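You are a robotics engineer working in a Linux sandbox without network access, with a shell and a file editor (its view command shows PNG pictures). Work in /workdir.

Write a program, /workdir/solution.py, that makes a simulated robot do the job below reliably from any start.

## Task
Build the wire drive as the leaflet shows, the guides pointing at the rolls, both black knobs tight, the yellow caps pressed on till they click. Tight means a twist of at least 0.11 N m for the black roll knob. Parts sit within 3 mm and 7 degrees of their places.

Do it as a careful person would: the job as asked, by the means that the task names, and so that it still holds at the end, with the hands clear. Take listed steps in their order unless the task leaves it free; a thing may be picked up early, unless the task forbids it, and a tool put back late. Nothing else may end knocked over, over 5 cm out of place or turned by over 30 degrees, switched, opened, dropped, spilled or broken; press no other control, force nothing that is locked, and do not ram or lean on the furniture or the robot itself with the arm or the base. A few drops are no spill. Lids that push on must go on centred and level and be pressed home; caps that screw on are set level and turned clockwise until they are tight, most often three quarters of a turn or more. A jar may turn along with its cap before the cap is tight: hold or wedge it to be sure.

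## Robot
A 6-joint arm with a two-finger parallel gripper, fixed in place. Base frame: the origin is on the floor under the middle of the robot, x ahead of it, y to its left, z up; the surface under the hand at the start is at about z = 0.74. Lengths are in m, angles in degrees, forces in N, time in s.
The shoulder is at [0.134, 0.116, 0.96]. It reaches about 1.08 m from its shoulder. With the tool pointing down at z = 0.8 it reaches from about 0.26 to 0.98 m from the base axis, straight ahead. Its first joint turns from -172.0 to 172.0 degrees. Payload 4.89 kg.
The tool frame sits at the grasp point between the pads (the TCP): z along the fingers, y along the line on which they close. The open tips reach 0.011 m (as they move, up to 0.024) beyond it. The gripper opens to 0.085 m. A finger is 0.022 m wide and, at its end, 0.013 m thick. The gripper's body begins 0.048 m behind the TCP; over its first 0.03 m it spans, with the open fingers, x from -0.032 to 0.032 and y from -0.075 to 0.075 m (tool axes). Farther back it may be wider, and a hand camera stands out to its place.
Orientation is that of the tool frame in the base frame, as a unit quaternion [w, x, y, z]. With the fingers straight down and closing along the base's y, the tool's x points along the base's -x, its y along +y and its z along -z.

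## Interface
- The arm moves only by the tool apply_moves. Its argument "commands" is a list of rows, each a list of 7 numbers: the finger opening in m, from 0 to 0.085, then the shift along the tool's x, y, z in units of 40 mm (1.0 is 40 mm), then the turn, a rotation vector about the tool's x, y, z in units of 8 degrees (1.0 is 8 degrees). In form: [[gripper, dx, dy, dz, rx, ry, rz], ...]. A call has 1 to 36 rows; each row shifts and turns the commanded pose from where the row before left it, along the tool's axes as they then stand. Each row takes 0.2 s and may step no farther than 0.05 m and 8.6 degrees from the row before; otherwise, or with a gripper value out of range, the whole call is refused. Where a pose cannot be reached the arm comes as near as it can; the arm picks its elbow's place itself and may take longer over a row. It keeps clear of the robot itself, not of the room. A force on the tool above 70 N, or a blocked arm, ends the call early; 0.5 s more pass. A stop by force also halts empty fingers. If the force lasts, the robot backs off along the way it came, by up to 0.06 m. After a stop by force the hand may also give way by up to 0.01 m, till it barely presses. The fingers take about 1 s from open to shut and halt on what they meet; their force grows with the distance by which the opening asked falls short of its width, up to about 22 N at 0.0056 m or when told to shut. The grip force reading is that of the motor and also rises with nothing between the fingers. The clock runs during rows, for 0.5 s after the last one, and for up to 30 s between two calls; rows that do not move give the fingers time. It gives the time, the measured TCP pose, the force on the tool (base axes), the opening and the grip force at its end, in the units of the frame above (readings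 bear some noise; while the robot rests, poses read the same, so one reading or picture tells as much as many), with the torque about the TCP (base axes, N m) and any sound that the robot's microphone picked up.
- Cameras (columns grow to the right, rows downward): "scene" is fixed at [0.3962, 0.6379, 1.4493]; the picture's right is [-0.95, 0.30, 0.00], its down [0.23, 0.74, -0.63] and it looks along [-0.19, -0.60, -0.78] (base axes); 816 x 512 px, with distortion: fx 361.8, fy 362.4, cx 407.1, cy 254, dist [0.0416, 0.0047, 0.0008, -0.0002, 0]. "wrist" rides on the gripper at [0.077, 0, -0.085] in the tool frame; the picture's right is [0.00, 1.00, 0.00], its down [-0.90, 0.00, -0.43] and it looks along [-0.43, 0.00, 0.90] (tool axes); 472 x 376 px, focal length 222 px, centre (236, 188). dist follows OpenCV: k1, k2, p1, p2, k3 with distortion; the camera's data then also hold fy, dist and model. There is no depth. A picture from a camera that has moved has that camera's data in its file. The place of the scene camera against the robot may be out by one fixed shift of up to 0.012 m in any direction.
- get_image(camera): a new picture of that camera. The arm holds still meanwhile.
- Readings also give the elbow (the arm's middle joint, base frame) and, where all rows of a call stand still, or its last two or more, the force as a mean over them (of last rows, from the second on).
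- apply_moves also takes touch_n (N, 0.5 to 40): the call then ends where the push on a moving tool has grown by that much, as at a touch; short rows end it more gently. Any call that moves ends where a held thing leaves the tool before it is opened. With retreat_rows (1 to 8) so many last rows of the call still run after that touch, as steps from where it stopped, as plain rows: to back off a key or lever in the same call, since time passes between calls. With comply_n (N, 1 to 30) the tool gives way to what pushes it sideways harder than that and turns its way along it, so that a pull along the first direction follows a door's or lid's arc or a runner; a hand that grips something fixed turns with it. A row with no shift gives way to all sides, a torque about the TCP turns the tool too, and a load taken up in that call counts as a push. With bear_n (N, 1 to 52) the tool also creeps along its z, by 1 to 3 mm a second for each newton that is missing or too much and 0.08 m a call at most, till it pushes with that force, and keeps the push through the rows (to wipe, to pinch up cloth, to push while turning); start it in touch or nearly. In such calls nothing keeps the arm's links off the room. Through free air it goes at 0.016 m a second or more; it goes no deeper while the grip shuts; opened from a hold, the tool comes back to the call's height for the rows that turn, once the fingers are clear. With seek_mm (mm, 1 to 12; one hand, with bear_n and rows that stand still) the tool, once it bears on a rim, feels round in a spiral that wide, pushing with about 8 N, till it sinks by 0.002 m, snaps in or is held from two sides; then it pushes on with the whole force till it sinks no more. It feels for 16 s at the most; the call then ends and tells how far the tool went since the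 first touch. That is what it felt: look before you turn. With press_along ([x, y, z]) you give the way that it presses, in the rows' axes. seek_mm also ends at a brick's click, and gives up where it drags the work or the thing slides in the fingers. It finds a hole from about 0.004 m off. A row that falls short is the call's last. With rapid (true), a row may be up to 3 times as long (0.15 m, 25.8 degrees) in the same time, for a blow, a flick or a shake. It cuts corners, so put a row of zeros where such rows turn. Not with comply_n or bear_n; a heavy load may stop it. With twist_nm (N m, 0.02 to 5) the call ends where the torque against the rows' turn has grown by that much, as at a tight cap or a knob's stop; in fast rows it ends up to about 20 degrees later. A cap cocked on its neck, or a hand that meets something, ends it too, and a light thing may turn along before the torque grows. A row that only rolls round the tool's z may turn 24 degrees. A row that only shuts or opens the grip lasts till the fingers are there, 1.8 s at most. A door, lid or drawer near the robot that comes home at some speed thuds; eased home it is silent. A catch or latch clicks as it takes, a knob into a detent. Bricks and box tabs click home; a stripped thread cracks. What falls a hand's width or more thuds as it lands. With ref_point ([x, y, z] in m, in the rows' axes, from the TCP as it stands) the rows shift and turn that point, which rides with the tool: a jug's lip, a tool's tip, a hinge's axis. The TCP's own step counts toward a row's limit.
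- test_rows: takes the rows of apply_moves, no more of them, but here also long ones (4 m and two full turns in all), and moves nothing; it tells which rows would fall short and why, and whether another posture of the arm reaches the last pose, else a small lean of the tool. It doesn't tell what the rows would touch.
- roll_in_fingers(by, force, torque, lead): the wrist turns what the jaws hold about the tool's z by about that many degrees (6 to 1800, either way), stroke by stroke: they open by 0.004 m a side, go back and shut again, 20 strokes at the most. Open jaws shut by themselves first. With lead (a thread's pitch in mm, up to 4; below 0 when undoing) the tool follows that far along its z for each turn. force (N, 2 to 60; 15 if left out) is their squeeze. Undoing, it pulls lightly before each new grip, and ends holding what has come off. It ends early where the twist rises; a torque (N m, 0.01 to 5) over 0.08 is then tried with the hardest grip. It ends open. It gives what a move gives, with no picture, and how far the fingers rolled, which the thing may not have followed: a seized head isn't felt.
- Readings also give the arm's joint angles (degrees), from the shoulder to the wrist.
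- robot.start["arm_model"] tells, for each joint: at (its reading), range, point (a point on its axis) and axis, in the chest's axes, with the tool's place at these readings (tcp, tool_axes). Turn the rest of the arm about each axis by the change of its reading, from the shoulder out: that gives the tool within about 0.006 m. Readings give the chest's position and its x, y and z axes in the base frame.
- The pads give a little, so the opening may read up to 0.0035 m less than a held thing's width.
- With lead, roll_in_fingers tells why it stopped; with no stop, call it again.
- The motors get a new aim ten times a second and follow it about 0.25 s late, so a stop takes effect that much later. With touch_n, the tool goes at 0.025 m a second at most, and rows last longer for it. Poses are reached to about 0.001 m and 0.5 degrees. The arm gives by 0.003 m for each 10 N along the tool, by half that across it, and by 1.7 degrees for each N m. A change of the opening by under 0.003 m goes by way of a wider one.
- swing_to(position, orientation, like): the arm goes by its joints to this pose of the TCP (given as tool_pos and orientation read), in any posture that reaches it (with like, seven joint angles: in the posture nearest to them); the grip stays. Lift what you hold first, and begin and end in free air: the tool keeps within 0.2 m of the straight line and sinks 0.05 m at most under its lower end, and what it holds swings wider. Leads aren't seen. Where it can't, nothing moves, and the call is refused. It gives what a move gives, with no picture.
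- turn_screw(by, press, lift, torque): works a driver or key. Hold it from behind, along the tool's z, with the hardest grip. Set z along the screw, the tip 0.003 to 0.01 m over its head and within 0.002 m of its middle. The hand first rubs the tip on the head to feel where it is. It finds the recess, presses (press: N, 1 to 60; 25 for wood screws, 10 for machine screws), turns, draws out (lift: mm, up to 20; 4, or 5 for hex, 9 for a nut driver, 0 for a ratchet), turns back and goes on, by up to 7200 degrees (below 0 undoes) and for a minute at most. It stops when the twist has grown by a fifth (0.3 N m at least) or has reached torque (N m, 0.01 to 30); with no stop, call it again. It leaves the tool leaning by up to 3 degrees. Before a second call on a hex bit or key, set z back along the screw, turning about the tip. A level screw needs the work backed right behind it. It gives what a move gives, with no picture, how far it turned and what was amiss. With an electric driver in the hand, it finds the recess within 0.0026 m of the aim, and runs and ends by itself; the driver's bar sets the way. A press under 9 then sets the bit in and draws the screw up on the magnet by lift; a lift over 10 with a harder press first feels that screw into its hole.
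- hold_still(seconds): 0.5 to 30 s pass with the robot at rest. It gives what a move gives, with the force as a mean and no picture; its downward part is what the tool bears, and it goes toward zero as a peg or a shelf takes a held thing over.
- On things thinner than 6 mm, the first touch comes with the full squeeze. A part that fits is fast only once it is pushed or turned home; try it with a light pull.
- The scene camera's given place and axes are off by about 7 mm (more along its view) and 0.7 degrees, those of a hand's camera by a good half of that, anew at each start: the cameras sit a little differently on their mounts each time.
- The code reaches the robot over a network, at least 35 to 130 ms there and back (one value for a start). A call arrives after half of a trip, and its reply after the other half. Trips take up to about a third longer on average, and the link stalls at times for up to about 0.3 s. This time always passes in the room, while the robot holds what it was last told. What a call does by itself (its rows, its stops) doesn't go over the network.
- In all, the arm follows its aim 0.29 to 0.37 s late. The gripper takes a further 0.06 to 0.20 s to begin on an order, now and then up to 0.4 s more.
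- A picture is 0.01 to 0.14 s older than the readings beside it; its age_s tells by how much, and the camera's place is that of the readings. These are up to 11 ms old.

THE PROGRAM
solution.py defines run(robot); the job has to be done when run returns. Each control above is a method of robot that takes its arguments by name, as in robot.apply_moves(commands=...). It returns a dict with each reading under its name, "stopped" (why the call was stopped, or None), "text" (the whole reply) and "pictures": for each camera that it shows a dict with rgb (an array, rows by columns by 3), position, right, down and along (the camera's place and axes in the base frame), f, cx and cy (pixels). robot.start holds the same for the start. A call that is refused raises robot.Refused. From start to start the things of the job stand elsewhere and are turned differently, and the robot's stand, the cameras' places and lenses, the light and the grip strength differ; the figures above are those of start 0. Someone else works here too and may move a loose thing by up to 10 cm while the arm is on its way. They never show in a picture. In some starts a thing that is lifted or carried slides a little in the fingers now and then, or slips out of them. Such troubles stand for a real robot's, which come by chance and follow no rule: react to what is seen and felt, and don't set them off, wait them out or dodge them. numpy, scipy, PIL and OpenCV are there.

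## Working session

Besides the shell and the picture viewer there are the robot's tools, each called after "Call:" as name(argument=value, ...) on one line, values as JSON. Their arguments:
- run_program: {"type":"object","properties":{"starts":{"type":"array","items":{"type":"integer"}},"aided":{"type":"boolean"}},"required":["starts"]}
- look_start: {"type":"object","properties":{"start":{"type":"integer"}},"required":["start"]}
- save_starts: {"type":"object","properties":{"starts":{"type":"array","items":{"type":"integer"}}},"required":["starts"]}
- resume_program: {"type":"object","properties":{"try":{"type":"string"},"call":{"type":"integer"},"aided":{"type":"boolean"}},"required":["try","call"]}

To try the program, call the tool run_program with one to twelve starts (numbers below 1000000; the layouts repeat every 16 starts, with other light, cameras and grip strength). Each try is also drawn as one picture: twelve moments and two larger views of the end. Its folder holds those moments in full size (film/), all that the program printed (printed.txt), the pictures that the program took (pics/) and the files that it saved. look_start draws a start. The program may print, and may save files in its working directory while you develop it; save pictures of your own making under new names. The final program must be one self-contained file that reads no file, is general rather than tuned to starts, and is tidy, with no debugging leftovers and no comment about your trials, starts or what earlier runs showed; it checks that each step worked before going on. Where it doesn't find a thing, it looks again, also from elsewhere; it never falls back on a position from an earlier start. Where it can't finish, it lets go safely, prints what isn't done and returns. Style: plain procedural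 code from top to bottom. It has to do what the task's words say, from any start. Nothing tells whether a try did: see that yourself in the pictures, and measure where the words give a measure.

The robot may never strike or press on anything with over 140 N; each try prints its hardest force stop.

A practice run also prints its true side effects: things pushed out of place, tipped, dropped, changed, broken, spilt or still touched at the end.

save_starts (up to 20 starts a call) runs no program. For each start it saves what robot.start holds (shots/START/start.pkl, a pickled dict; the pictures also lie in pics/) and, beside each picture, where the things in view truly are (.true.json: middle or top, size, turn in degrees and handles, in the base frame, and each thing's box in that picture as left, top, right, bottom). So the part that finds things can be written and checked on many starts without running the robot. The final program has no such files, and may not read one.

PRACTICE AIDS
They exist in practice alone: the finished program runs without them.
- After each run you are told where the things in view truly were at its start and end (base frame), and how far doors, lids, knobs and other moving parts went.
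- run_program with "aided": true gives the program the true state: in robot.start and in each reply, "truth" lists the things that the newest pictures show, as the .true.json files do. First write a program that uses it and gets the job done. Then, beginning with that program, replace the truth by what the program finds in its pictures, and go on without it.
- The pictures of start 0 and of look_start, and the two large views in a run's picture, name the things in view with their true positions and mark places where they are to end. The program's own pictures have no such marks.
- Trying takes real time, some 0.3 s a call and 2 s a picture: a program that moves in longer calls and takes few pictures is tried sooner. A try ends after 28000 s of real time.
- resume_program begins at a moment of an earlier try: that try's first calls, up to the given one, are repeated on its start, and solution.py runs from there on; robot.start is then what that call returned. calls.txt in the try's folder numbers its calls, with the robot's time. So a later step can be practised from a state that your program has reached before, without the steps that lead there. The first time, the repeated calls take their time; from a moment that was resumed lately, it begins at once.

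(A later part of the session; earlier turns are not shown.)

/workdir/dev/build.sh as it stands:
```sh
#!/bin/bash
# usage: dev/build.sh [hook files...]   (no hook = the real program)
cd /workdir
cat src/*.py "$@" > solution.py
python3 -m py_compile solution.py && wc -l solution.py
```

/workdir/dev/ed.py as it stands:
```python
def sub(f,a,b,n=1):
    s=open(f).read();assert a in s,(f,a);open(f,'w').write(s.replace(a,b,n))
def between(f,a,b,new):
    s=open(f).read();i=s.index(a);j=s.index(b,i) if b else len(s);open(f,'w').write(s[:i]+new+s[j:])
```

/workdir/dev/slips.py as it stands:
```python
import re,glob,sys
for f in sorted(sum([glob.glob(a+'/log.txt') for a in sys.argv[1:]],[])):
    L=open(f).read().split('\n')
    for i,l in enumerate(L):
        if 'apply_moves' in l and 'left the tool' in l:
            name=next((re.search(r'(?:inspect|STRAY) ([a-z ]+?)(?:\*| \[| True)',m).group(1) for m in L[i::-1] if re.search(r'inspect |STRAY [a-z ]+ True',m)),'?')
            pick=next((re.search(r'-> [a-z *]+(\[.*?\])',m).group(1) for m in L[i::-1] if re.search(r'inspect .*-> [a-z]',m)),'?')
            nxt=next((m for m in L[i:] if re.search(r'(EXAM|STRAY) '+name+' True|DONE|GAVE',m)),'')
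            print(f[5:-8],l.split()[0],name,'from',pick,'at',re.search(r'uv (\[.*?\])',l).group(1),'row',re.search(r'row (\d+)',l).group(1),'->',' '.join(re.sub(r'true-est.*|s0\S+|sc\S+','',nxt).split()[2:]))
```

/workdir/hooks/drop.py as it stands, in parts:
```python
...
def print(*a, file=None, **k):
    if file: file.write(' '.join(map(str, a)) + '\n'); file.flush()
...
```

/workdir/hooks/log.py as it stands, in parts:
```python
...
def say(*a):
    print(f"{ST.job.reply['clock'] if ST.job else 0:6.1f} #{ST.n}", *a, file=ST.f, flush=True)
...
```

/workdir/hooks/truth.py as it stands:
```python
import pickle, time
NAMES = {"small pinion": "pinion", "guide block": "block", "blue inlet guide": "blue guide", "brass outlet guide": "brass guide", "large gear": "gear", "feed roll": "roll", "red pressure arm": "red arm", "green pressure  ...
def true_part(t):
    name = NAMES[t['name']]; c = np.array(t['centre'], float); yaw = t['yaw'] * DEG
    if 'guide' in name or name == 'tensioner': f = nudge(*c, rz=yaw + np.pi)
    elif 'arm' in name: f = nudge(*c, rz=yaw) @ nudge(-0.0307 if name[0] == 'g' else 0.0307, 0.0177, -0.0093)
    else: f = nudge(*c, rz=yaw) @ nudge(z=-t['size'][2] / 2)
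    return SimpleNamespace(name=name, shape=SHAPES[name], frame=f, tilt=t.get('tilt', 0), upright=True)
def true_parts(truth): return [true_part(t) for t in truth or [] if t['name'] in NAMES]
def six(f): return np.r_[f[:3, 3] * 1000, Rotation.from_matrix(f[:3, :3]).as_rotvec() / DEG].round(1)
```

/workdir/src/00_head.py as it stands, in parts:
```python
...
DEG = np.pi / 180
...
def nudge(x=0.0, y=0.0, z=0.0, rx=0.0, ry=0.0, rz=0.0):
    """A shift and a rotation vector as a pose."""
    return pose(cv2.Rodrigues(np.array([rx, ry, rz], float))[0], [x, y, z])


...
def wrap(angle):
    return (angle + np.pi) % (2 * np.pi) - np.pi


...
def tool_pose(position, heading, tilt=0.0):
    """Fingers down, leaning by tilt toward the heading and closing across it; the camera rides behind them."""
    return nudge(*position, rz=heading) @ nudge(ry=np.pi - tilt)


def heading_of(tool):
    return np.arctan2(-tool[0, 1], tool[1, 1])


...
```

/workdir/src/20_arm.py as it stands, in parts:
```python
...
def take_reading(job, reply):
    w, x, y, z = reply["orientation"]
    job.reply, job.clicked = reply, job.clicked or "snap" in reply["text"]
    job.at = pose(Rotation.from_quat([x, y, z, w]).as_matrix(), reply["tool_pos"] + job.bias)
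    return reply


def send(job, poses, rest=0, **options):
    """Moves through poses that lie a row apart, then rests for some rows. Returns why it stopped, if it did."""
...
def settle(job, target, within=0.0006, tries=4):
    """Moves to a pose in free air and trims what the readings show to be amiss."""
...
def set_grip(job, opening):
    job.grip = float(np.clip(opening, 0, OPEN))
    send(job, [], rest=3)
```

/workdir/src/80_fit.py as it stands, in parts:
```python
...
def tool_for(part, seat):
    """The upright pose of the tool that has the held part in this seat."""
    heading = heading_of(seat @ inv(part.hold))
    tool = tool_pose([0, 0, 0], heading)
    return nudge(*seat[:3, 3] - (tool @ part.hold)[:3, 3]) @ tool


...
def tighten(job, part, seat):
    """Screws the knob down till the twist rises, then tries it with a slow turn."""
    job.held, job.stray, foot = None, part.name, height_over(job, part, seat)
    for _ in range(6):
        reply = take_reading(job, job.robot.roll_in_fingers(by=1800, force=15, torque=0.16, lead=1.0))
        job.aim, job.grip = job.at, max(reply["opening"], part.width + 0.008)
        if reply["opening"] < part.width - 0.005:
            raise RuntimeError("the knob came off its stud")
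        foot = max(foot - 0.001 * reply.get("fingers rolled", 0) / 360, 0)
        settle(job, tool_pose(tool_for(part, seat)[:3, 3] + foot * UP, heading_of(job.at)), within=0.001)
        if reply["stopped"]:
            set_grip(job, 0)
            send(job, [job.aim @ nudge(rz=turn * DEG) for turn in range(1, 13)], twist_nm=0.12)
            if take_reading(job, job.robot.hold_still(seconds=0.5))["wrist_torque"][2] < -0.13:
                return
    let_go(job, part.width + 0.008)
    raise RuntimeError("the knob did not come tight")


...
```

```bash
cd /workdir; cp -r src keep/src031; grep -v "survey\|follow" runs/031_start104/log.txt | grep -B22 -A22 "come tight" | cut -c1-235; grep -v "survey" runs/031_start104/log.txt | grep -B5 -A5 "met something" | cut -c1-200
```

```text
 494.5 #243   laid [-0.7 -0.5  0.9 -0.   0.7  0. ]
 494.5 #243   lowered [-0.7 -0.5  0.9 -0.   0.7  0. ]
 497.8 #246   SEAT brass guide True s0.62 mm0.9 [-0.6 -0.3  0.1 -0.8] true-est(tool) [ 0.2 -1.1 -0.7] dyaw -0 tilt=0
 497.8 #246 DONE brass guide cpu 107
 503.8 #248 inspect knob [-265.  -81.] f0.84 s0.65 c0.00 v0.99 q12.3 -> knob [-264.  -82.] f0.82 s0.72 c0.00 v1.00 q13.7 true-est(tool) [ 0.6  0.9 -0.4] dyaw 0 tilt=0
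 503.8 #248   grip final lean0 t0 w25 o39 m17
 513.8 #254   hold slid 0.2 turned 0.1 s0.57 op25.1 true-est(tool) [ 0.8  1.3 -1.4] dyaw 0 tilt=0
 518.7 #257   hold slid 0.0 turned 0.0 s0.50 op25.1 true-est(tool) [ 1.   0.5 -1.1] dyaw 0 tilt=0
 521.4 #260       apply_moves {'touch_n': 4} uv [-32.   0.  63.] op 0.0251 F [-0.7, 0.3, -1.0] stopped in row 2: the force on the tool changed by as much as was asked; the commanded pose now lies on the row's line, as far along as the 
 522.7 #260   lowered [-0.1  0.2  6.8 -0.1  0.2 -0.1]
 526.4 #262       apply_moves {'touch_n': 7} uv [-32.  -1.  62.] op 0.0251 F [0.4, 0.3, -0.2] stopped in row 6: the force on the tool changed by as much as was asked; the commanded pose now lies on the row's line, as far along as the t
 528.8 #262   thread [0.4 0.1 6.5]
 528.8 #263       roll_in_fingers {'by': 1800, 'force': 15, 'torque': 0.16, 'lead': 1.0} uv [-33.  -1.  62.] op 0.0376 F [-0.2, 0.6, 0.4] fingers rolled: 890.0 | strokes: 6
 593.5 #265       roll_in_fingers {'by': 1800, 'force': 15, 'torque': 0.16, 'lead': 1.0} uv [-33.  -1.  59.] op 0.0378 F [-0.2, 0.4, 0.1] fingers rolled: 900.0 | strokes: 6
 658.9 #267       roll_in_fingers {'by': 1800, 'force': 15, 'torque': 0.16, 'lead': 1.0} uv [-33.  -0.  58.] op 0.0378 F [0.1, 0.2, -0.3] fingers rolled: 226.0 | strokes: 4 | stopped: the twist at the wrist rose to the torque asked for
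 699.7 #271       apply_moves {'twist_nm': 0.12} uv [-33.  -0.  57.] op 0.025 F [0.1, 1.4, 0.3] stopped in row 3: the torque grew by the amount asked; the commanded pose is now the measured one
 701.7 #273       roll_in_fingers {'by': 1800, 'force': 15, 'torque': 0.16, 'lead': 1.0} uv [-33.  -0.  57.] op 0.0381 F [-0.6, -0.1, 0.2] fingers rolled: 0.0 | strokes: 2 | stopped: the twist at the wrist rose to the torque asked for
 717.1 #276       apply_moves {'twist_nm': 0.12} uv [-33.   0.  57.] op 0.0248 F [0.0, 1.0, -0.6] stopped in row 3: the torque grew by the amount asked; the commanded pose is now the measured one
 719.1 #278       roll_in_fingers {'by': 1800, 'force': 15, 'torque': 0.16, 'lead': 1.0} uv [-33.   0.  57.] op 0.0378 F [-0.2, 0.5, -0.4] fingers rolled: 0.0 | strokes: 2 | stopped: the twist at the wrist rose to the torque asked for
 734.6 #281       apply_moves {'twist_nm': 0.12} uv [-33.   0.  57.] op 0.0248 F [-0.3, 1.8, 1.4] stopped in row 3: the torque grew by the amount asked; the commanded pose is now the measured one
 736.6 #283       roll_in_fingers {'by': 1800, 'force': 15, 'torque': 0.16, 'lead': 1.0} uv [-33.   0.  58.] op 0.0378 F [-1.0, -0.1, -0.1] fingers rolled: 0.0 | strokes: 2 | stopped: the twist at the wrist rose to the torque asked for
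 752.0 #286       apply_moves {'twist_nm': 0.12} uv [-33.   0.  56.] op 0.0253 F [0.0, -0.5, -0.3] stopped in row 3: the torque grew by the amount asked; the commanded pose is now the measured one
 757.5 #289 !! tighten the knob did not come tight 
 779.1 #301   STRAY knob True False [-32.  -0.  33.] s0.41 sc0.00 lean4 true-est(tool) [1.3 0.5 0.3] dyaw 0 tilt=0
 779.1 #301   grip final lean0 t0 w25 o39 m17
 800.2 #306   hold slid 0.5 turned 0.2 s0.44 op25.2 true-est(tool) [0.2 0.  0.6] dyaw 0 tilt=0
 800.2 #307       roll_in_fingers {'by': 1800, 'force': 15, 'torque': 0.16, 'lead': 1.0} uv [-32.  -0.  58.] op 0.0379 F [-0.5, 0.3, 0.3] fingers rolled: 1.0 | strokes: 2 | stopped: the twist at the wrist rose to the torque asked for
 815.5 #310       apply_moves {'twist_nm': 0.12} uv [-31.  -0.  58.] op 0.0252 F [-0.7, 0.2, 0.0] stopped in row 3: the torque grew by the amount asked; the commanded pose is now the measured one
 820.8 #313 DONE knob cpu 124
 824.6 #315 inspect knob [395.  -6.] f0.79 s0.69 c0.00 v1.00 q12.1 -> knob [395.  -7.] f0.78 s0.71 c0.00 v1.00 q13.5 true-est(tool) [ 0.6  0.3 -0.4] dyaw 0 tilt=0
 824.6 #315   grip final lean0 t0 w25 o39 m17
 836.4 #323   hold slid 0.3 turned 0.0 s0.51 op25.4 true-est(tool) [ 1.   0.7 -1.7] dyaw 0 tilt=0
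 841.7 #326   hold slid 0.1 turned 0.2 s0.42 op25.4 true-est(tool) [ 0.2  1.1 -1. ] dyaw 0 tilt=0
 844.5 #329       apply_moves {'touch_n': 4} uv [31. -1. 63.] op 0.0254 F [-1.1, 1.1, -0.7] stopped in row 2: the force on the tool changed by as much as was asked; the commanded pose now lies on the row's line, as far along as the too
 845.7 #329   lowered [-0.   0.3  6.7  0.2  0.   0.1]
 857.2 #333   lowered [ 0.1 -0.1  7.   0.  -0.   0. ]
 867.5 #337       apply_moves {'touch_n': 4} uv [31. -1. 63.] op 0.0249 F [-0.1, 0.8, 0.2] stopped in row 2: the force on the tool changed by as much as was asked; the commanded pose now lies on the row's line, as far along as the tool
 868.7 #337   lowered [ 0.2  0.1  6.8  0.1 -0.1 -0.5]
 872.5 #339       apply_moves {'touch_n': 7} uv [31. -1. 63.] op 0.0249 F [-0.3, -0.3, -1.1] stopped in row 6: the force on the tool changed by as much as was asked; the commanded pose now lies on the row's line, as far along as the to
 874.5 #339   thread [0.2 0.2 6.4]
 874.5 #340       roll_in_fingers {'by': 1800, 'force': 15, 'torque': 0.16, 'lead': 1.0} uv [31. -0. 60.] op 0.0382 F [0.5, 0.3, 0.3] fingers rolled: 970.0 | strokes: 6
 941.6 #342       roll_in_fingers {'by': 1800, 'force': 15, 'torque': 0.16, 'lead': 1.0} uv [31. -0. 59.] op 0.0382 F [0.4, -0.6, -0.5] fingers rolled: 900.0 | strokes: 6
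1007.4 #344       roll_in_fingers {'by': 1800, 'force': 15, 'torque': 0.16, 'lead': 1.0} uv [31. -1. 57.] op 0.0382 F [0.7, 0.6, 0.2] fingers rolled: 127.0 | strokes: 3 | stopped: the twist at the wrist rose to the torque asked for
1036.6 #347       apply_moves {'twist_nm': 0.12} uv [31. -1. 57.] op 0.0247 F [0.6, -0.7, 0.4] stopped in row 3: the torque grew by the amount asked; the commanded pose is now the measured one
1041.9 #350 DONE knob cpu 126
1041.9 #350 DONE knob cpu 126
1046.1 #352 inspect red arm [-121.  -67.] f0.77 s0.63 c0.03 v0.98 q11.8 -> red arm [-121.  -67.] f0.80 s0.64 c0.08 v1.00 q12.2 true-est(tool) [ 0.   0.8 -0. ] dyaw -0 tilt=0
1046.1 #352   grip final lean0 t0 w14 o28 m6
1052.2 #354   follow True true-est(tool) [-1.4 -0.  -0. ] dyaw -0 tilt=0
1056.9 #358       apply_moves {'touch_n': 8} uv [-140.  -60.  -42.] op 0.0286 F [-0.2, 1.2, -0.2] stopped in row 6: the force on the tool changed by as much as was asked; the commanded pose now lies o
1062.1 #360 !! grasp the fingers met something beside the red arm 
1066.9 #362 inspect red arm [-121.  -67.] f0.80 s0.64 c0.08 v1.00 q3.6 -> red arm [-121.  -67.] f0.81 s0.66 c0.09 v1.00 q3.8 true-est(tool) [ 0.6  0.9 -0. ] dyaw -0 tilt=0
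1066.9 #362   grip FETCH lean0 t0 w15 o29 m11
1073.6 #364   follow True true-est(tool) [ 0.8 -0.3 -0. ] dyaw -0 tilt=0
1079.9 #368   hold slid 0.4 turned 0.7 s0.61 op15.7 true-est(tool) [ 0.7 -0.7 -0.9] dyaw 0 tilt=0
1085.2 #371       apply_moves {'touch_n': 3} uv [-264.  -35.  -36.] op 0.0157 F [0.4, 0.9, -1.7] stopped in row 8: the force on the tool changed by as much as was asked; the commanded pose now lies on
```

```bash
cd /workdir; ls runs/031_start104; sed -n 268,276p runs/031_start104/calls.txt | cut -c1-300; python - <<'E'
import re,glob,collections
c=collections.Counter();t=collections.Counter()
for f in glob.glob('runs/0[23]*/log.txt'):
    if f[5:8]<'021':continue
    L=open(f).read().split('\n');n=0;k=0
    for l in L:
        if 'inspect' in l or 'STRAY' in l: n=0;k=0
        if ' lowered ' in l: n+=1
        if ' thread [' in l: c[n]+=1
        if 'did not catch' in l: c['fail']+=1
        if 'twist_nm' in l: k+=1
        if 'DONE knob' in l: t[k]+=1
print('thread tries',c,'twist checks',t)
E
```

```text
calls.txt
ev.pkl
film
film.png
log.txt
pics
printed.txt
solution.py
268 696.5 s apply_moves
269 697.8 s apply_moves
270 699.7 s apply_moves
271 700.7 s apply_moves
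272 701.7 s hold_still
273 713.9 s roll_in_fingers
274 715.2 s apply_moves
275 717.1 s apply_moves
276 718.1 s apply_moves
thread tries Counter({1: 96, 2: 3, 3: 3}) twist checks Counter({1: 81, 2: 16, 3: 5})
```

```bash
cd /workdir; cat hooks/only.py; cat > hooks/twist.py <<'E'
STEPS = [STEPS[2], STEPS[4], STEPS[8]]
_t = tighten
def tighten(job, part, seat):
    try: _t(job, part, seat)
    except RuntimeError: pass
    for k in range(6):
        job.aim = job.at; set_grip(job, 0.036)
        settle(job, tool_pose(tool_for(part, seat)[:3, 3], heading_of(job.at)), within=0.001)
        a = job.reply['wrist_torque'][2]; set_grip(job, 0); b = job.reply['wrist_torque'][2]; h = heading_of(job.at)
        s = send(job, [job.aim @ nudge(rz=turn * DEG) for turn in range(1, 13)], twist_nm=[.12, .15][k % 2]); c = job.reply['wrist_torque'][2]
        d = take_reading(job, job.robot.hold_still(seconds=0.5))["wrist_torque"][2]
        say('TW', [.12, .15][k % 2], 'open', a, 'shut', b, 'stop', c, 'hold', d, s and s[:18], 'deg %.1f' % (wrap(heading_of(job.at) - h) / DEG), 'grip', job.reply['grasp_force'])
    raise SystemExit
E
dev/build.sh hooks/truth.py hooks/log.py hooks/twist.py
```

```text
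STEPS = [s for s in STEPS if s[0] in RODS or 'arm' in s[0] or s[0] == 'block']
1803 solution.py
```

Call:
run_program(starts=[104,213,223], aided=true)

```text
start 104: the program ran to its end; ended at 392 s after 125 calls; force stops 0; side effects: drive knob is still touched; picture: runs/032_start104/film.png
truly, at the start (base frame, m): small pinion middle [0.802, -0.516, 0.75], turned -67.0 degrees; guide block middle [0.831, -0.287, 0.756], turned 38.0 degrees; blue inlet guide middle [0.774, -0.419, 0.747], turned 23.0 degrees; brass outlet guide middle [0.596, -0.833, 0.747], turned -119.0 degrees; large gear middle [0.965, -0.366, 0.751], turned -16.0 degrees; feed roll middle [0.882, -0.075, 0.746], turned -37.0 degrees; red pressure arm middle [0.639, -0.298, 0.749], turned -121.0 degrees; orange tensioner middle [0.544, -0.579, 0.747], turned 48.0 degrees; large gear middle [0.54, -0.709, 0.751], turned 64.0 degrees; feed roll middle [0.374, -0.603, 0.746], turned 131.0 degrees; green pressure arm middle [0.457, -0.53, 0.749], turned -11.0 degrees; orange tensioner middle [0.461, -0.777, 0.747], turned -18.0 degrees; black roll knob middle [0.729, -0.186, 0.749], turned 101.0 degrees; yellow pivot cap middle [0.891, -0.242, 0.747], turned -143.0 degrees; black roll knob middle [0.318, -0.707, 0.749], turned -64.0 degrees; yellow pivot cap middle [0.22, -0.704, 0.747], turned -85.0 degrees
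truly, at the end (base frame, m): small pinion middle [0.802, -0.516, 0.75], turned -67.0 degrees; guide block middle [0.831, -0.287, 0.756], turned 38.0 degrees; blue inlet guide middle [0.774, -0.419, 0.747], turned 23.0 degrees; brass outlet guide middle [0.596, -0.833, 0.747], turned -119.0 degrees; large gear middle [0.965, -0.366, 0.751], turned -16.0 degrees; red pressure arm middle [0.639, -0.298, 0.749], turned -121.0 degrees; orange tensioner middle [0.544, -0.579, 0.747], turned 48.0 degrees; large gear middle [0.624, -0.409, 0.823], turned 49.0 degrees; feed roll middle [0.624, -0.409, 0.828], turned 151.0 degrees; green pressure arm middle [0.457, -0.53, 0.749], turned -11.0 degrees; orange tensioner middle [0.461, -0.777, 0.747], turned -18.0 degrees; black roll knob middle [0.729, -0.186, 0.749], turned 101.0 degrees; yellow pivot cap middle [0.891, -0.242, 0.747], turned -143.0 degrees; black roll knob middle [0.624, -0.409, 0.844], turned -23.0 degrees; yellow pivot cap middle [0.22, -0.704, 0.747], turned -85.0 degrees; leaflet middle [0.896, -0.696, 0.873], turned -129.0 degrees

start 213: the program ran to its end; ended at 384 s after 124 calls; force stops 0; side effects: drive knob is still touched; picture: runs/032_start213/film.png
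truly, at the start (base frame, m): small pinion middle [0.125, 0.887, 0.75], turned 60.0 degrees; guide block middle [-0.005, 0.676, 0.756], turned 85.0 degrees; blue inlet guide middle [0.399, 0.727, 0.747], turned 145.0 degrees; brass outlet guide middle [0.574, 0.453, 0.747], turned -163.0 degrees; large gear middle [-0.065, 0.775, 0.751], turned 99.0 degrees; feed roll middle [0.17, 0.676, 0.746], turned 109.0 degrees; red pressure arm middle [0.281, 0.779, 0.749], turned -44.0 degrees; orange tensioner middle [0.508, 0.473, 0.747], turned -147.0 degrees; large gear middle [0.355, 0.343, 0.751], turned -83.0 degrees; feed roll middle [0.591, 0.247, 0.746], turned 156.0 degrees; green pressure arm middle [0.617, 0.117, 0.749], turned -178.0 degrees; orange tensioner middle [0.598, 0.349, 0.747], turned -78.0 degrees; black roll knob middle [0.103, 0.624, 0.749], turned 124.0 degrees; yellow pivot cap middle [0.198, 0.611, 0.747], turned 55.0 degrees; black roll knob middle [0.501, 0.23, 0.749], turned 175.0 degrees; yellow pivot cap middle [0.724, 0.183, 0.747], turned -112.0 degrees
truly, at the end (base frame, m): small pinion middle [0.125, 0.887, 0.75], turned 60.0 degrees; guide block middle [-0.005, 0.676, 0.756], turned 85.0 degrees; blue inlet guide middle [0.399, 0.727, 0.747], turned 145.0 degrees; brass outlet guide middle [0.574, 0.453, 0.747], turned -163.0 degrees; large gear middle [-0.065, 0.775, 0.751], turned 99.0 degrees; feed roll middle [0.17, 0.676, 0.746], turned 109.0 degrees; red pressure arm middle [0.281, 0.779, 0.749], turned -44.0 degrees; orange tensioner middle [0.508, 0.473, 0.747], turned -147.0 degrees; large gear middle [0.303, 0.518, 0.823], turned -98.0 degrees; feed roll middle [0.303, 0.518, 0.828], turned -157.0 degrees; green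 pressure arm middle [0.617, 0.117, 0.749], turned -178.0 degrees; orange tensioner middle [0.598, 0.349, 0.747], turned -78.0 degrees; black roll knob middle [0.103, 0.624, 0.749], turned 124.0 degrees; yellow pivot cap middle [0.198, 0.611, 0.747], turned 55.0 degrees; black roll knob middle [0.303, 0.518, 0.844], turned -136.0 degrees; yellow pivot cap middle [0.724, 0.183, 0.747], turned -112.0 degrees

start 223: the program ran to its end; ended at 404 s after 124 calls; force stops 0; side effects: drive knob is still touched; picture: runs/032_start223/film.png
truly, at the start (base frame, m): small pinion middle [0.346, 0.289, 0.75], turned 14.0 degrees; guide block middle [0.242, 0.614, 0.756], turned -140.0 degrees; blue inlet guide middle [0.349, 0.69, 0.747], turned -36.0 degrees; brass outlet guide middle [0.671, 0.315, 0.747], turned 69.0 degrees; large gear middle [0.263, 0.437, 0.751], turned -51.0 degrees; feed roll middle [0.075, 0.567, 0.746], turned 19.0 degrees; red pressure arm middle [0.48, 0.571, 0.749], turned -69.0 degrees; orange tensioner middle [0.796, 0.292, 0.747], turned 78.0 degrees; large gear middle [0.684, 0.024, 0.751], turned -116.0 degrees; feed roll middle [0.573, 0.242, 0.746], turned 176.0 degrees; green pressure arm middle [0.61, 0.488, 0.749], turned -32.0 degrees; orange tensioner middle [0.745, 0.068, 0.747], turned -32.0 degrees; black roll knob middle [0.161, 0.59, 0.749], turned 51.0 degrees; yellow pivot cap middle [0.129, 0.618, 0.747], turned -131.0 degrees; black roll knob middle [0.58, 0.13, 0.749], turned -29.0 degrees; yellow pivot cap middle [0.87, 0.177, 0.747], turned -109.0 degrees
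truly, at the end (base frame, m): small pinion middle [0.346, 0.289, 0.75], turned 14.0 degrees; guide block middle [0.242, 0.614, 0.756], turned -140.0 degrees; blue inlet guide middle [0.349, 0.69, 0.747], turned -36.0 degrees; brass outlet guide middle [0.671, 0.315, 0.747], turned 69.0 degrees; large gear middle [0.263, 0.437, 0.751], turned -51.0 degrees; feed roll middle [0.075, 0.567, 0.746], turned 19.0 degrees; red pressure arm middle [0.48, 0.571, 0.749], turned -69.0 degrees; orange tensioner middle [0.796, 0.292, 0.747], turned 78.0 degrees; large gear middle [0.373, 0.376, 0.823], turned -74.0 degrees; feed roll middle [0.372, 0.376, 0.828], turned -150.0 degrees; green pressure arm middle [0.61, 0.488, 0.749], turned -32.0 degrees; orange tensioner middle [0.745, 0.068, 0.747], turned -32.0 degrees; black roll knob middle [0.161, 0.59, 0.749], turned 51.0 degrees; yellow pivot cap middle [0.129, 0.618, 0.747], turned -131.0 degrees; black roll knob middle [0.373, 0.376, 0.844], turned 14.0 degrees; yellow pivot cap middle [0.87, 0.177, 0.747], turned -109.0 degrees
```

```bash
cd /workdir; grep -h "TW" runs/032_*/log.txt | cut -c12-
```

```text
TW 0.12 open 0.0 shut 0.0 stop -0.09 hold -0.1 stopped in row 3:  deg -0.7 grip 25.3
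 TW 0.15 open -0.03 shut -0.01 stop -0.19 hold -0.18 stopped in row 3:  deg -0.4 grip 24.4
 TW 0.12 open 0.0 shut -0.01 stop -0.11 hold -0.1 stopped in row 3:  deg -0.7 grip 24.8
 TW 0.15 open -0.03 shut -0.02 stop -0.26 hold -0.21 stopped in row 3:  deg -0.4 grip 25.0
 TW 0.12 open 0.0 shut 0.0 stop -0.19 hold -0.17 stopped in row 3:  deg -0.5 grip 24.8
 TW 0.15 open -0.02 shut 0.0 stop -0.2 hold -0.18 stopped in row 3:  deg -0.4 grip 24.8
TW 0.12 open 0.01 shut -0.02 stop -0.19 hold -0.21 stopped in row 3:  deg -0.5 grip 26.8
 TW 0.15 open 0.01 shut 0.01 stop -0.17 hold -0.14 stopped in row 3:  deg -0.6 grip 26.8
 TW 0.12 open -0.01 shut 0.01 stop -0.18 hold -0.16 stopped in row 3:  deg -0.6 grip 27.0
 TW 0.15 open 0.01 shut -0.02 stop -0.19 hold -0.09 stopped in row 3:  deg -0.5 grip 26.7
 TW 0.12 open -0.01 shut -0.01 stop -0.2 hold -0.16 stopped in row 3:  deg -0.5 grip 27.1
 TW 0.15 open 0.0 shut -0.04 stop -0.21 hold -0.14 stopped in row 3:  deg -0.5 grip 26.9
TW 0.12 open 0.01 shut 0.04 stop -0.17 hold -0.16 stopped in row 3:  deg -0.4 grip 19.6
 TW 0.15 open 0.01 shut -0.01 stop -0.17 hold -0.16 stopped in row 3:  deg -0.8 grip 19.8
 TW 0.12 open 0.0 shut 0.0 stop -0.19 hold -0.15 stopped in row 3:  deg -0.6 grip 19.7
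 TW 0.15 open 0.01 shut 0.02 stop -0.2 hold -0.16 stopped in row 3:  deg -0.7 grip 19.6
 TW 0.12 open 0.0 shut 0.02 stop -0.14 hold -0.17 stopped in row 3:  deg -0.4 grip 19.2
 TW 0.15 open 0.01 shut 0.01 stop -0.15 hold -0.15 stopped in row 3:  deg -0.6 grip 19.8
```

```bash
cd /workdir; python - <<'E'
exec(open('dev/ed.py').read())
sub('src/80_fit.py','''twist_nm=0.12)
            if take_reading(job, job.robot.hold_still(seconds=0.5))["wrist_torque"][2] < -0.13:
''','''twist_nm=0.15)
            replies = job.reply, take_reading(job, job.robot.hold_still(seconds=0.5))
            if any(reply["wrist_torque"][2] < -0.135 for reply in replies):
''')
E
for s in 030_start214 031_start223 031_start231; do echo "== $s"; grep -v "survey\|follow" runs/$s/log.txt | grep -B8 "did not go" | sed 's/the force on the tool changed.*/touch/' | cut -c1-215; done; grep -h "lowered" runs/03[01]*/log.txt | wc -l
```

```text
== 030_start214
 931.3 #332   hold slid 0.4 turned 0.2 s0.38 op15.9 true-est(tool) [-0.   0.1  0.4] dyaw -0 tilt=0
 938.5 #335   hold slid 0.9 turned 0.3 s0.38 op15.9 true-est(tool) [-0.9 -0.4  0.5] dyaw -1 tilt=0
 941.3 #338       apply_moves {'touch_n': 4} uv [64. 61. 62.] op 0.0159 F [-0.9, -1.0, -1.3] stopped in row 2: touch
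 942.3 #339       apply_moves {'bear_n': 8, 'seek_mm': 3} uv [64. 61. 46.] op 0.0159 F [-0.9, 1.0, 0.8] the tool went since the first touch: [-0.0002, -0.0004, -0.0151] | stopped in row 3: it sank and bears again, o
 947.7 #340       apply_moves {'touch_n': 5} uv [63. 61. 46.] op 0.0159 F [0.7, 1.1, 1.2] stopped in row 3: touch
 949.0 #341       apply_moves {'touch_n': 5} uv [63. 62. 46.] op 0.0159 F [-1.2, 0.1, 1.0] stopped in row 3: touch
 950.1 #342       apply_moves {'touch_n': 5} uv [63. 62. 46.] op 0.0159 F [-0.4, 0.5, 0.3] stopped in row 3: touch
 951.4 #343       apply_moves {'touch_n': 5} uv [63. 62. 46.] op 0.0159 F [-0.6, 0.4, 1.3] stopped in row 3: touch
 954.2 #344 !! lower_into the green arm did not go into its seat 
== 031_start223
 871.7 #279   hold slid 0.4 turned 0.1 s0.41 op15.4 true-est(tool) [ 0.2 -1.  -1.2] dyaw -0 tilt=0
 876.0 #282   hold slid 1.2 turned 0.9 s0.46 op15.4 true-est(tool) [-0.5 -0.7  1.3] dyaw -0 tilt=0
 877.4 #284       apply_moves {'touch_n': 4} uv [-62.  61.  47.] op 0.0154 F [3.9, -1.7, -2.5] stopped in row 6: touch
 879.1 #285       apply_moves {'touch_n': 5} uv [-62.  62.  46.] op 0.0154 F [1.7, -4.0, 0.4] stopped in row 3: touch
 880.2 #286       apply_moves {'touch_n': 5} uv [-62.  62.  46.] op 0.0154 F [3.6, -3.4, -1.3] stopped in row 3: touch
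 881.5 #287       apply_moves {'touch_n': 5} uv [-62.  62.  46.] op 0.0154 F [4.5, -2.1, -1.3] stopped in row 2: touch
 882.5 #288       apply_moves {'touch_n': 5} uv [-62.  62.  46.] op 0.0154 F [3.7, -3.3, 0.2] stopped in row 2: touch
 883.6 #289       apply_moves {'touch_n': 5} uv [-62.  62.  46.] op 0.0154 F [4.2, -2.4, -0.6] stopped in row 3: touch
 886.0 #290 !! lower_into the red arm did not go into its seat 
== 031_start231
 942.0 #331   SEAT tensioner True s0.48 mm2.3 [ 0.8  0.  -0.3 -0.7] true-est(tool) [ 1.3  1.4 -0.6] dyaw 0 tilt=0
 942.0 #331 DONE tensioner cpu 90
 945.7 #333 inspect tensioner [-17. 161.] f0.51 s0.39 c0.01 v0.95 q5.6 -> tensioner [-18. 162.] f0.52 s0.37 c0.01 v1.00 q5.9 true-est(tool) [ 1.6  1.5 -0.1] dyaw -3 tilt=0
 945.7 #333   grip final lean0 t0 w15 o29 m15
 956.4 #340   hold slid 0.6 turned 0.1 s0.23 op14.6 true-est(tool) [ 1.4  0.4 -0.3] dyaw -1 tilt=0
 960.1 #343   hold slid 0.3 turned 0.1 s0.31 op14.6 true-est(tool) [ 0.9  1.2 -0.3] dyaw 0 tilt=0
 964.8 #347       apply_moves {'touch_n': 4} uv [ 69. 125.  37.] op 0.0146 F [0.8, 1.2, -1.1] stopped in row 8: touch
 970.2 #348   laid [-1.5 -0.6  3.6 -0.  -0.1 -0.3]
 970.2 #348 !! lower_into the tensioner did not go into its seat 
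381
```

```bash
cd /workdir; python dev/slips.py 'runs/030_*' 'runs/031_*' | cut -c1-150; python dev/slips.py 'runs/02*' | wc -l; python dev/slips.py 'runs/02*' | grep STRAY | cut -c1-150
```

```text
030_start121 1453.7 roll from [-411.  363.] at [-402.  350.  -42.] row 3 -> EXAM roll True False [-413. 367. -56.] lean47
030_start212 860.1 green arm from [412. 272.] at [387. 223.  -2.] row 3 -> EXAM green arm True True [405. 264. -63.] lean0
030_start213 809.9 red arm from [-232.  171.] at [-247.  180.  -19.] row 2 -> EXAM red arm True True [-232. 170. -63.] lean0
030_start213 1019.1 tensioner from [145. 113.] at [186. 141.  84.] row 13 -> EXAM tensioner True True [159. 127. -65.] lean0
030_start217 178.8 pinion from [-349.    3.] at [-349.    2.  -14.] row 2 -> EXAM pinion True True [-349. 3. -62.] lean0
030_start218 967.3 cap from [456. -64.] at [457. -64. -21.] row 1 -> EXAM cap True True [-415. 181. -66.] lean0
030_start220 223.4 gear from [226. -30.] at [160. -20.  84.] row 8 -> EXAM gear True True [225. -30. -61.] lean0
030_start222 97.2 block from [-278.  -88.] at [-277.  -88.   21.] row 3 -> EXAM block True True [-279. -87. -56.] lean0
030_start222 274.7 gear from [-332.  188.] at [-333.  186.  -14.] row 1 -> EXAM gear True True [-335. 188. -61.] lean0
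031_start104 257.4 roll from [-451.  -52.] at [-451.  -54.  -24.] row 1 -> EXAM roll True True [-450. -53. -66.] lean0
031_start121 411.3 roll from [346. -56.] at [294. -47.  83.] row 8 -> EXAM roll True True [306. -29. -66.] lean0
031_start121 654.4 brass guide from [ 61. 168.] at [238.  15.  81.] row 12 -> EXAM brass guide True True [190. 170. -65.] lean0
031_start213 982.3 tensioner from [145. 113.] at [213. 146. -20.] row 22 -> EXAM tensioner True True [200. 149. -65.] lean0
031_start224 960.2 tensioner from [334.  66.] at [ 88. 119.  84.] row 12 -> EXAM tensioner True True [209. 40. -65.] lean0
031_start225 793.1 red arm from [-292.  154.] at [-377.   15.  -21.] row 19 -> EXAM red arm True True [-362. 4. -63.] lean0
031_start225 895.5 green arm from [330. 182.] at [291. 114.  85.] row 7 -> EXAM green arm True True [306. 176. -63.] lean0
031_start225 1184.4 tensioner from [202.  65.] at [211.  90.   8.] row 3 -> EXAM tensioner True True [203. 67. -65.] lean0
031_start225 1296.8 cap from [461. 111.] at [45. 67. 79.] row 16 -> EXAM cap True True [192. 84. -66.] lean0
031_start227 110.3 block from [-189.   19.] at [-209.    2.   84.] row 7 -> EXAM block True False [-173. -5. -66.] lean90
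031_start227 331.4 pinion from [-503.  -13.] at [-330.  -21.   80.] row 9 -> EXAM pinion True True [-491. -20. -62.] lean0
031_start227 381.4 pinion from [-491.  -20.] at [-491.  -19.  -13.] row 1 -> EXAM pinion True True [-494. -16. -62.] lean0
031_start227 628.3 roll from [-393.    1.] at [-393.   -1.  -24.] row 2 -> EXAM roll True True [411. -96. -66.] lean0
031_start227 1476.1 cap from [153.  44.] at [115.  49.  83.] row 8 -> EXAM cap True True [236. 18. -66.] lean0
031_start227 1525.9 cap from [236.  18.] at [117.  40.  86.] row 13 -> EXAM cap True True [191. 33. -66.] lean0
031_start229 191.5 gear from [-474.  -76.] at [-358.  -53.   84.] row 8 -> EXAM gear True True [-475. -77. -61.] lean0
031_start229 970.5 red arm from [-232.  171.] at [-124.  102.   84.] row 9 -> EXAM red arm True True [-334. 100. -63.] lean0
031_start229 1032.5 red arm from [-334.  100.] at [-221.   73.   83.] row 30 -> EXAM red arm True True [-258. 74. -63.] lean0
44
029_start132 164.7 block from [-97. 233.] at [-72.  53.  86.] row 2 -> STRAY block True False [-48. 24. 8.] lean91
029_start132 226.9 block from [-97. 233.] at [-53.  23.  72.] row 2 -> STRAY block True False [-51. 26. 8.] lean91
029_start134 1194.8 red arm from [-12. 174.] at [-85. -43.  74.] row 2 -> STRAY red arm True False [-75. -36. 9.] lean0
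029_start139 1232.7 brass guide from [178. 124.] at [-10.  35.  56.] row 3 -> STRAY brass guide True False [ 0. 37. 8.] lean1
029_start140 447.0 gear from [-229.    0.] at [30. -0. 73.] row 21 -> STRAY gear True False [ 60. -11. 10.] lean0
```

```bash
cd /workdir; cat dev/build.sh; ls src keep; dev/build.sh; wc solution.py; awk 'length>120' solution.py | head; python -c "import ast;ast.parse(open('solution.py').read())"
```

```text
#!/bin/bash
# usage: dev/build.sh [hook files...]   (no hook = the real program)
cd /workdir
cat src/*.py "$@" > solution.py
python3 -m py_compile solution.py && wc -l solution.py
keep:
src028
src030
src031
v028.py

src:
00_head.py
10_shapes.py
20_arm.py
30_see.py
40_drive.py
50_parts.py
55_anyhow.py
60_plan.py
70_pick.py
80_fit.py
1714 solution.py
 1714 10987 84804 solution.py
```

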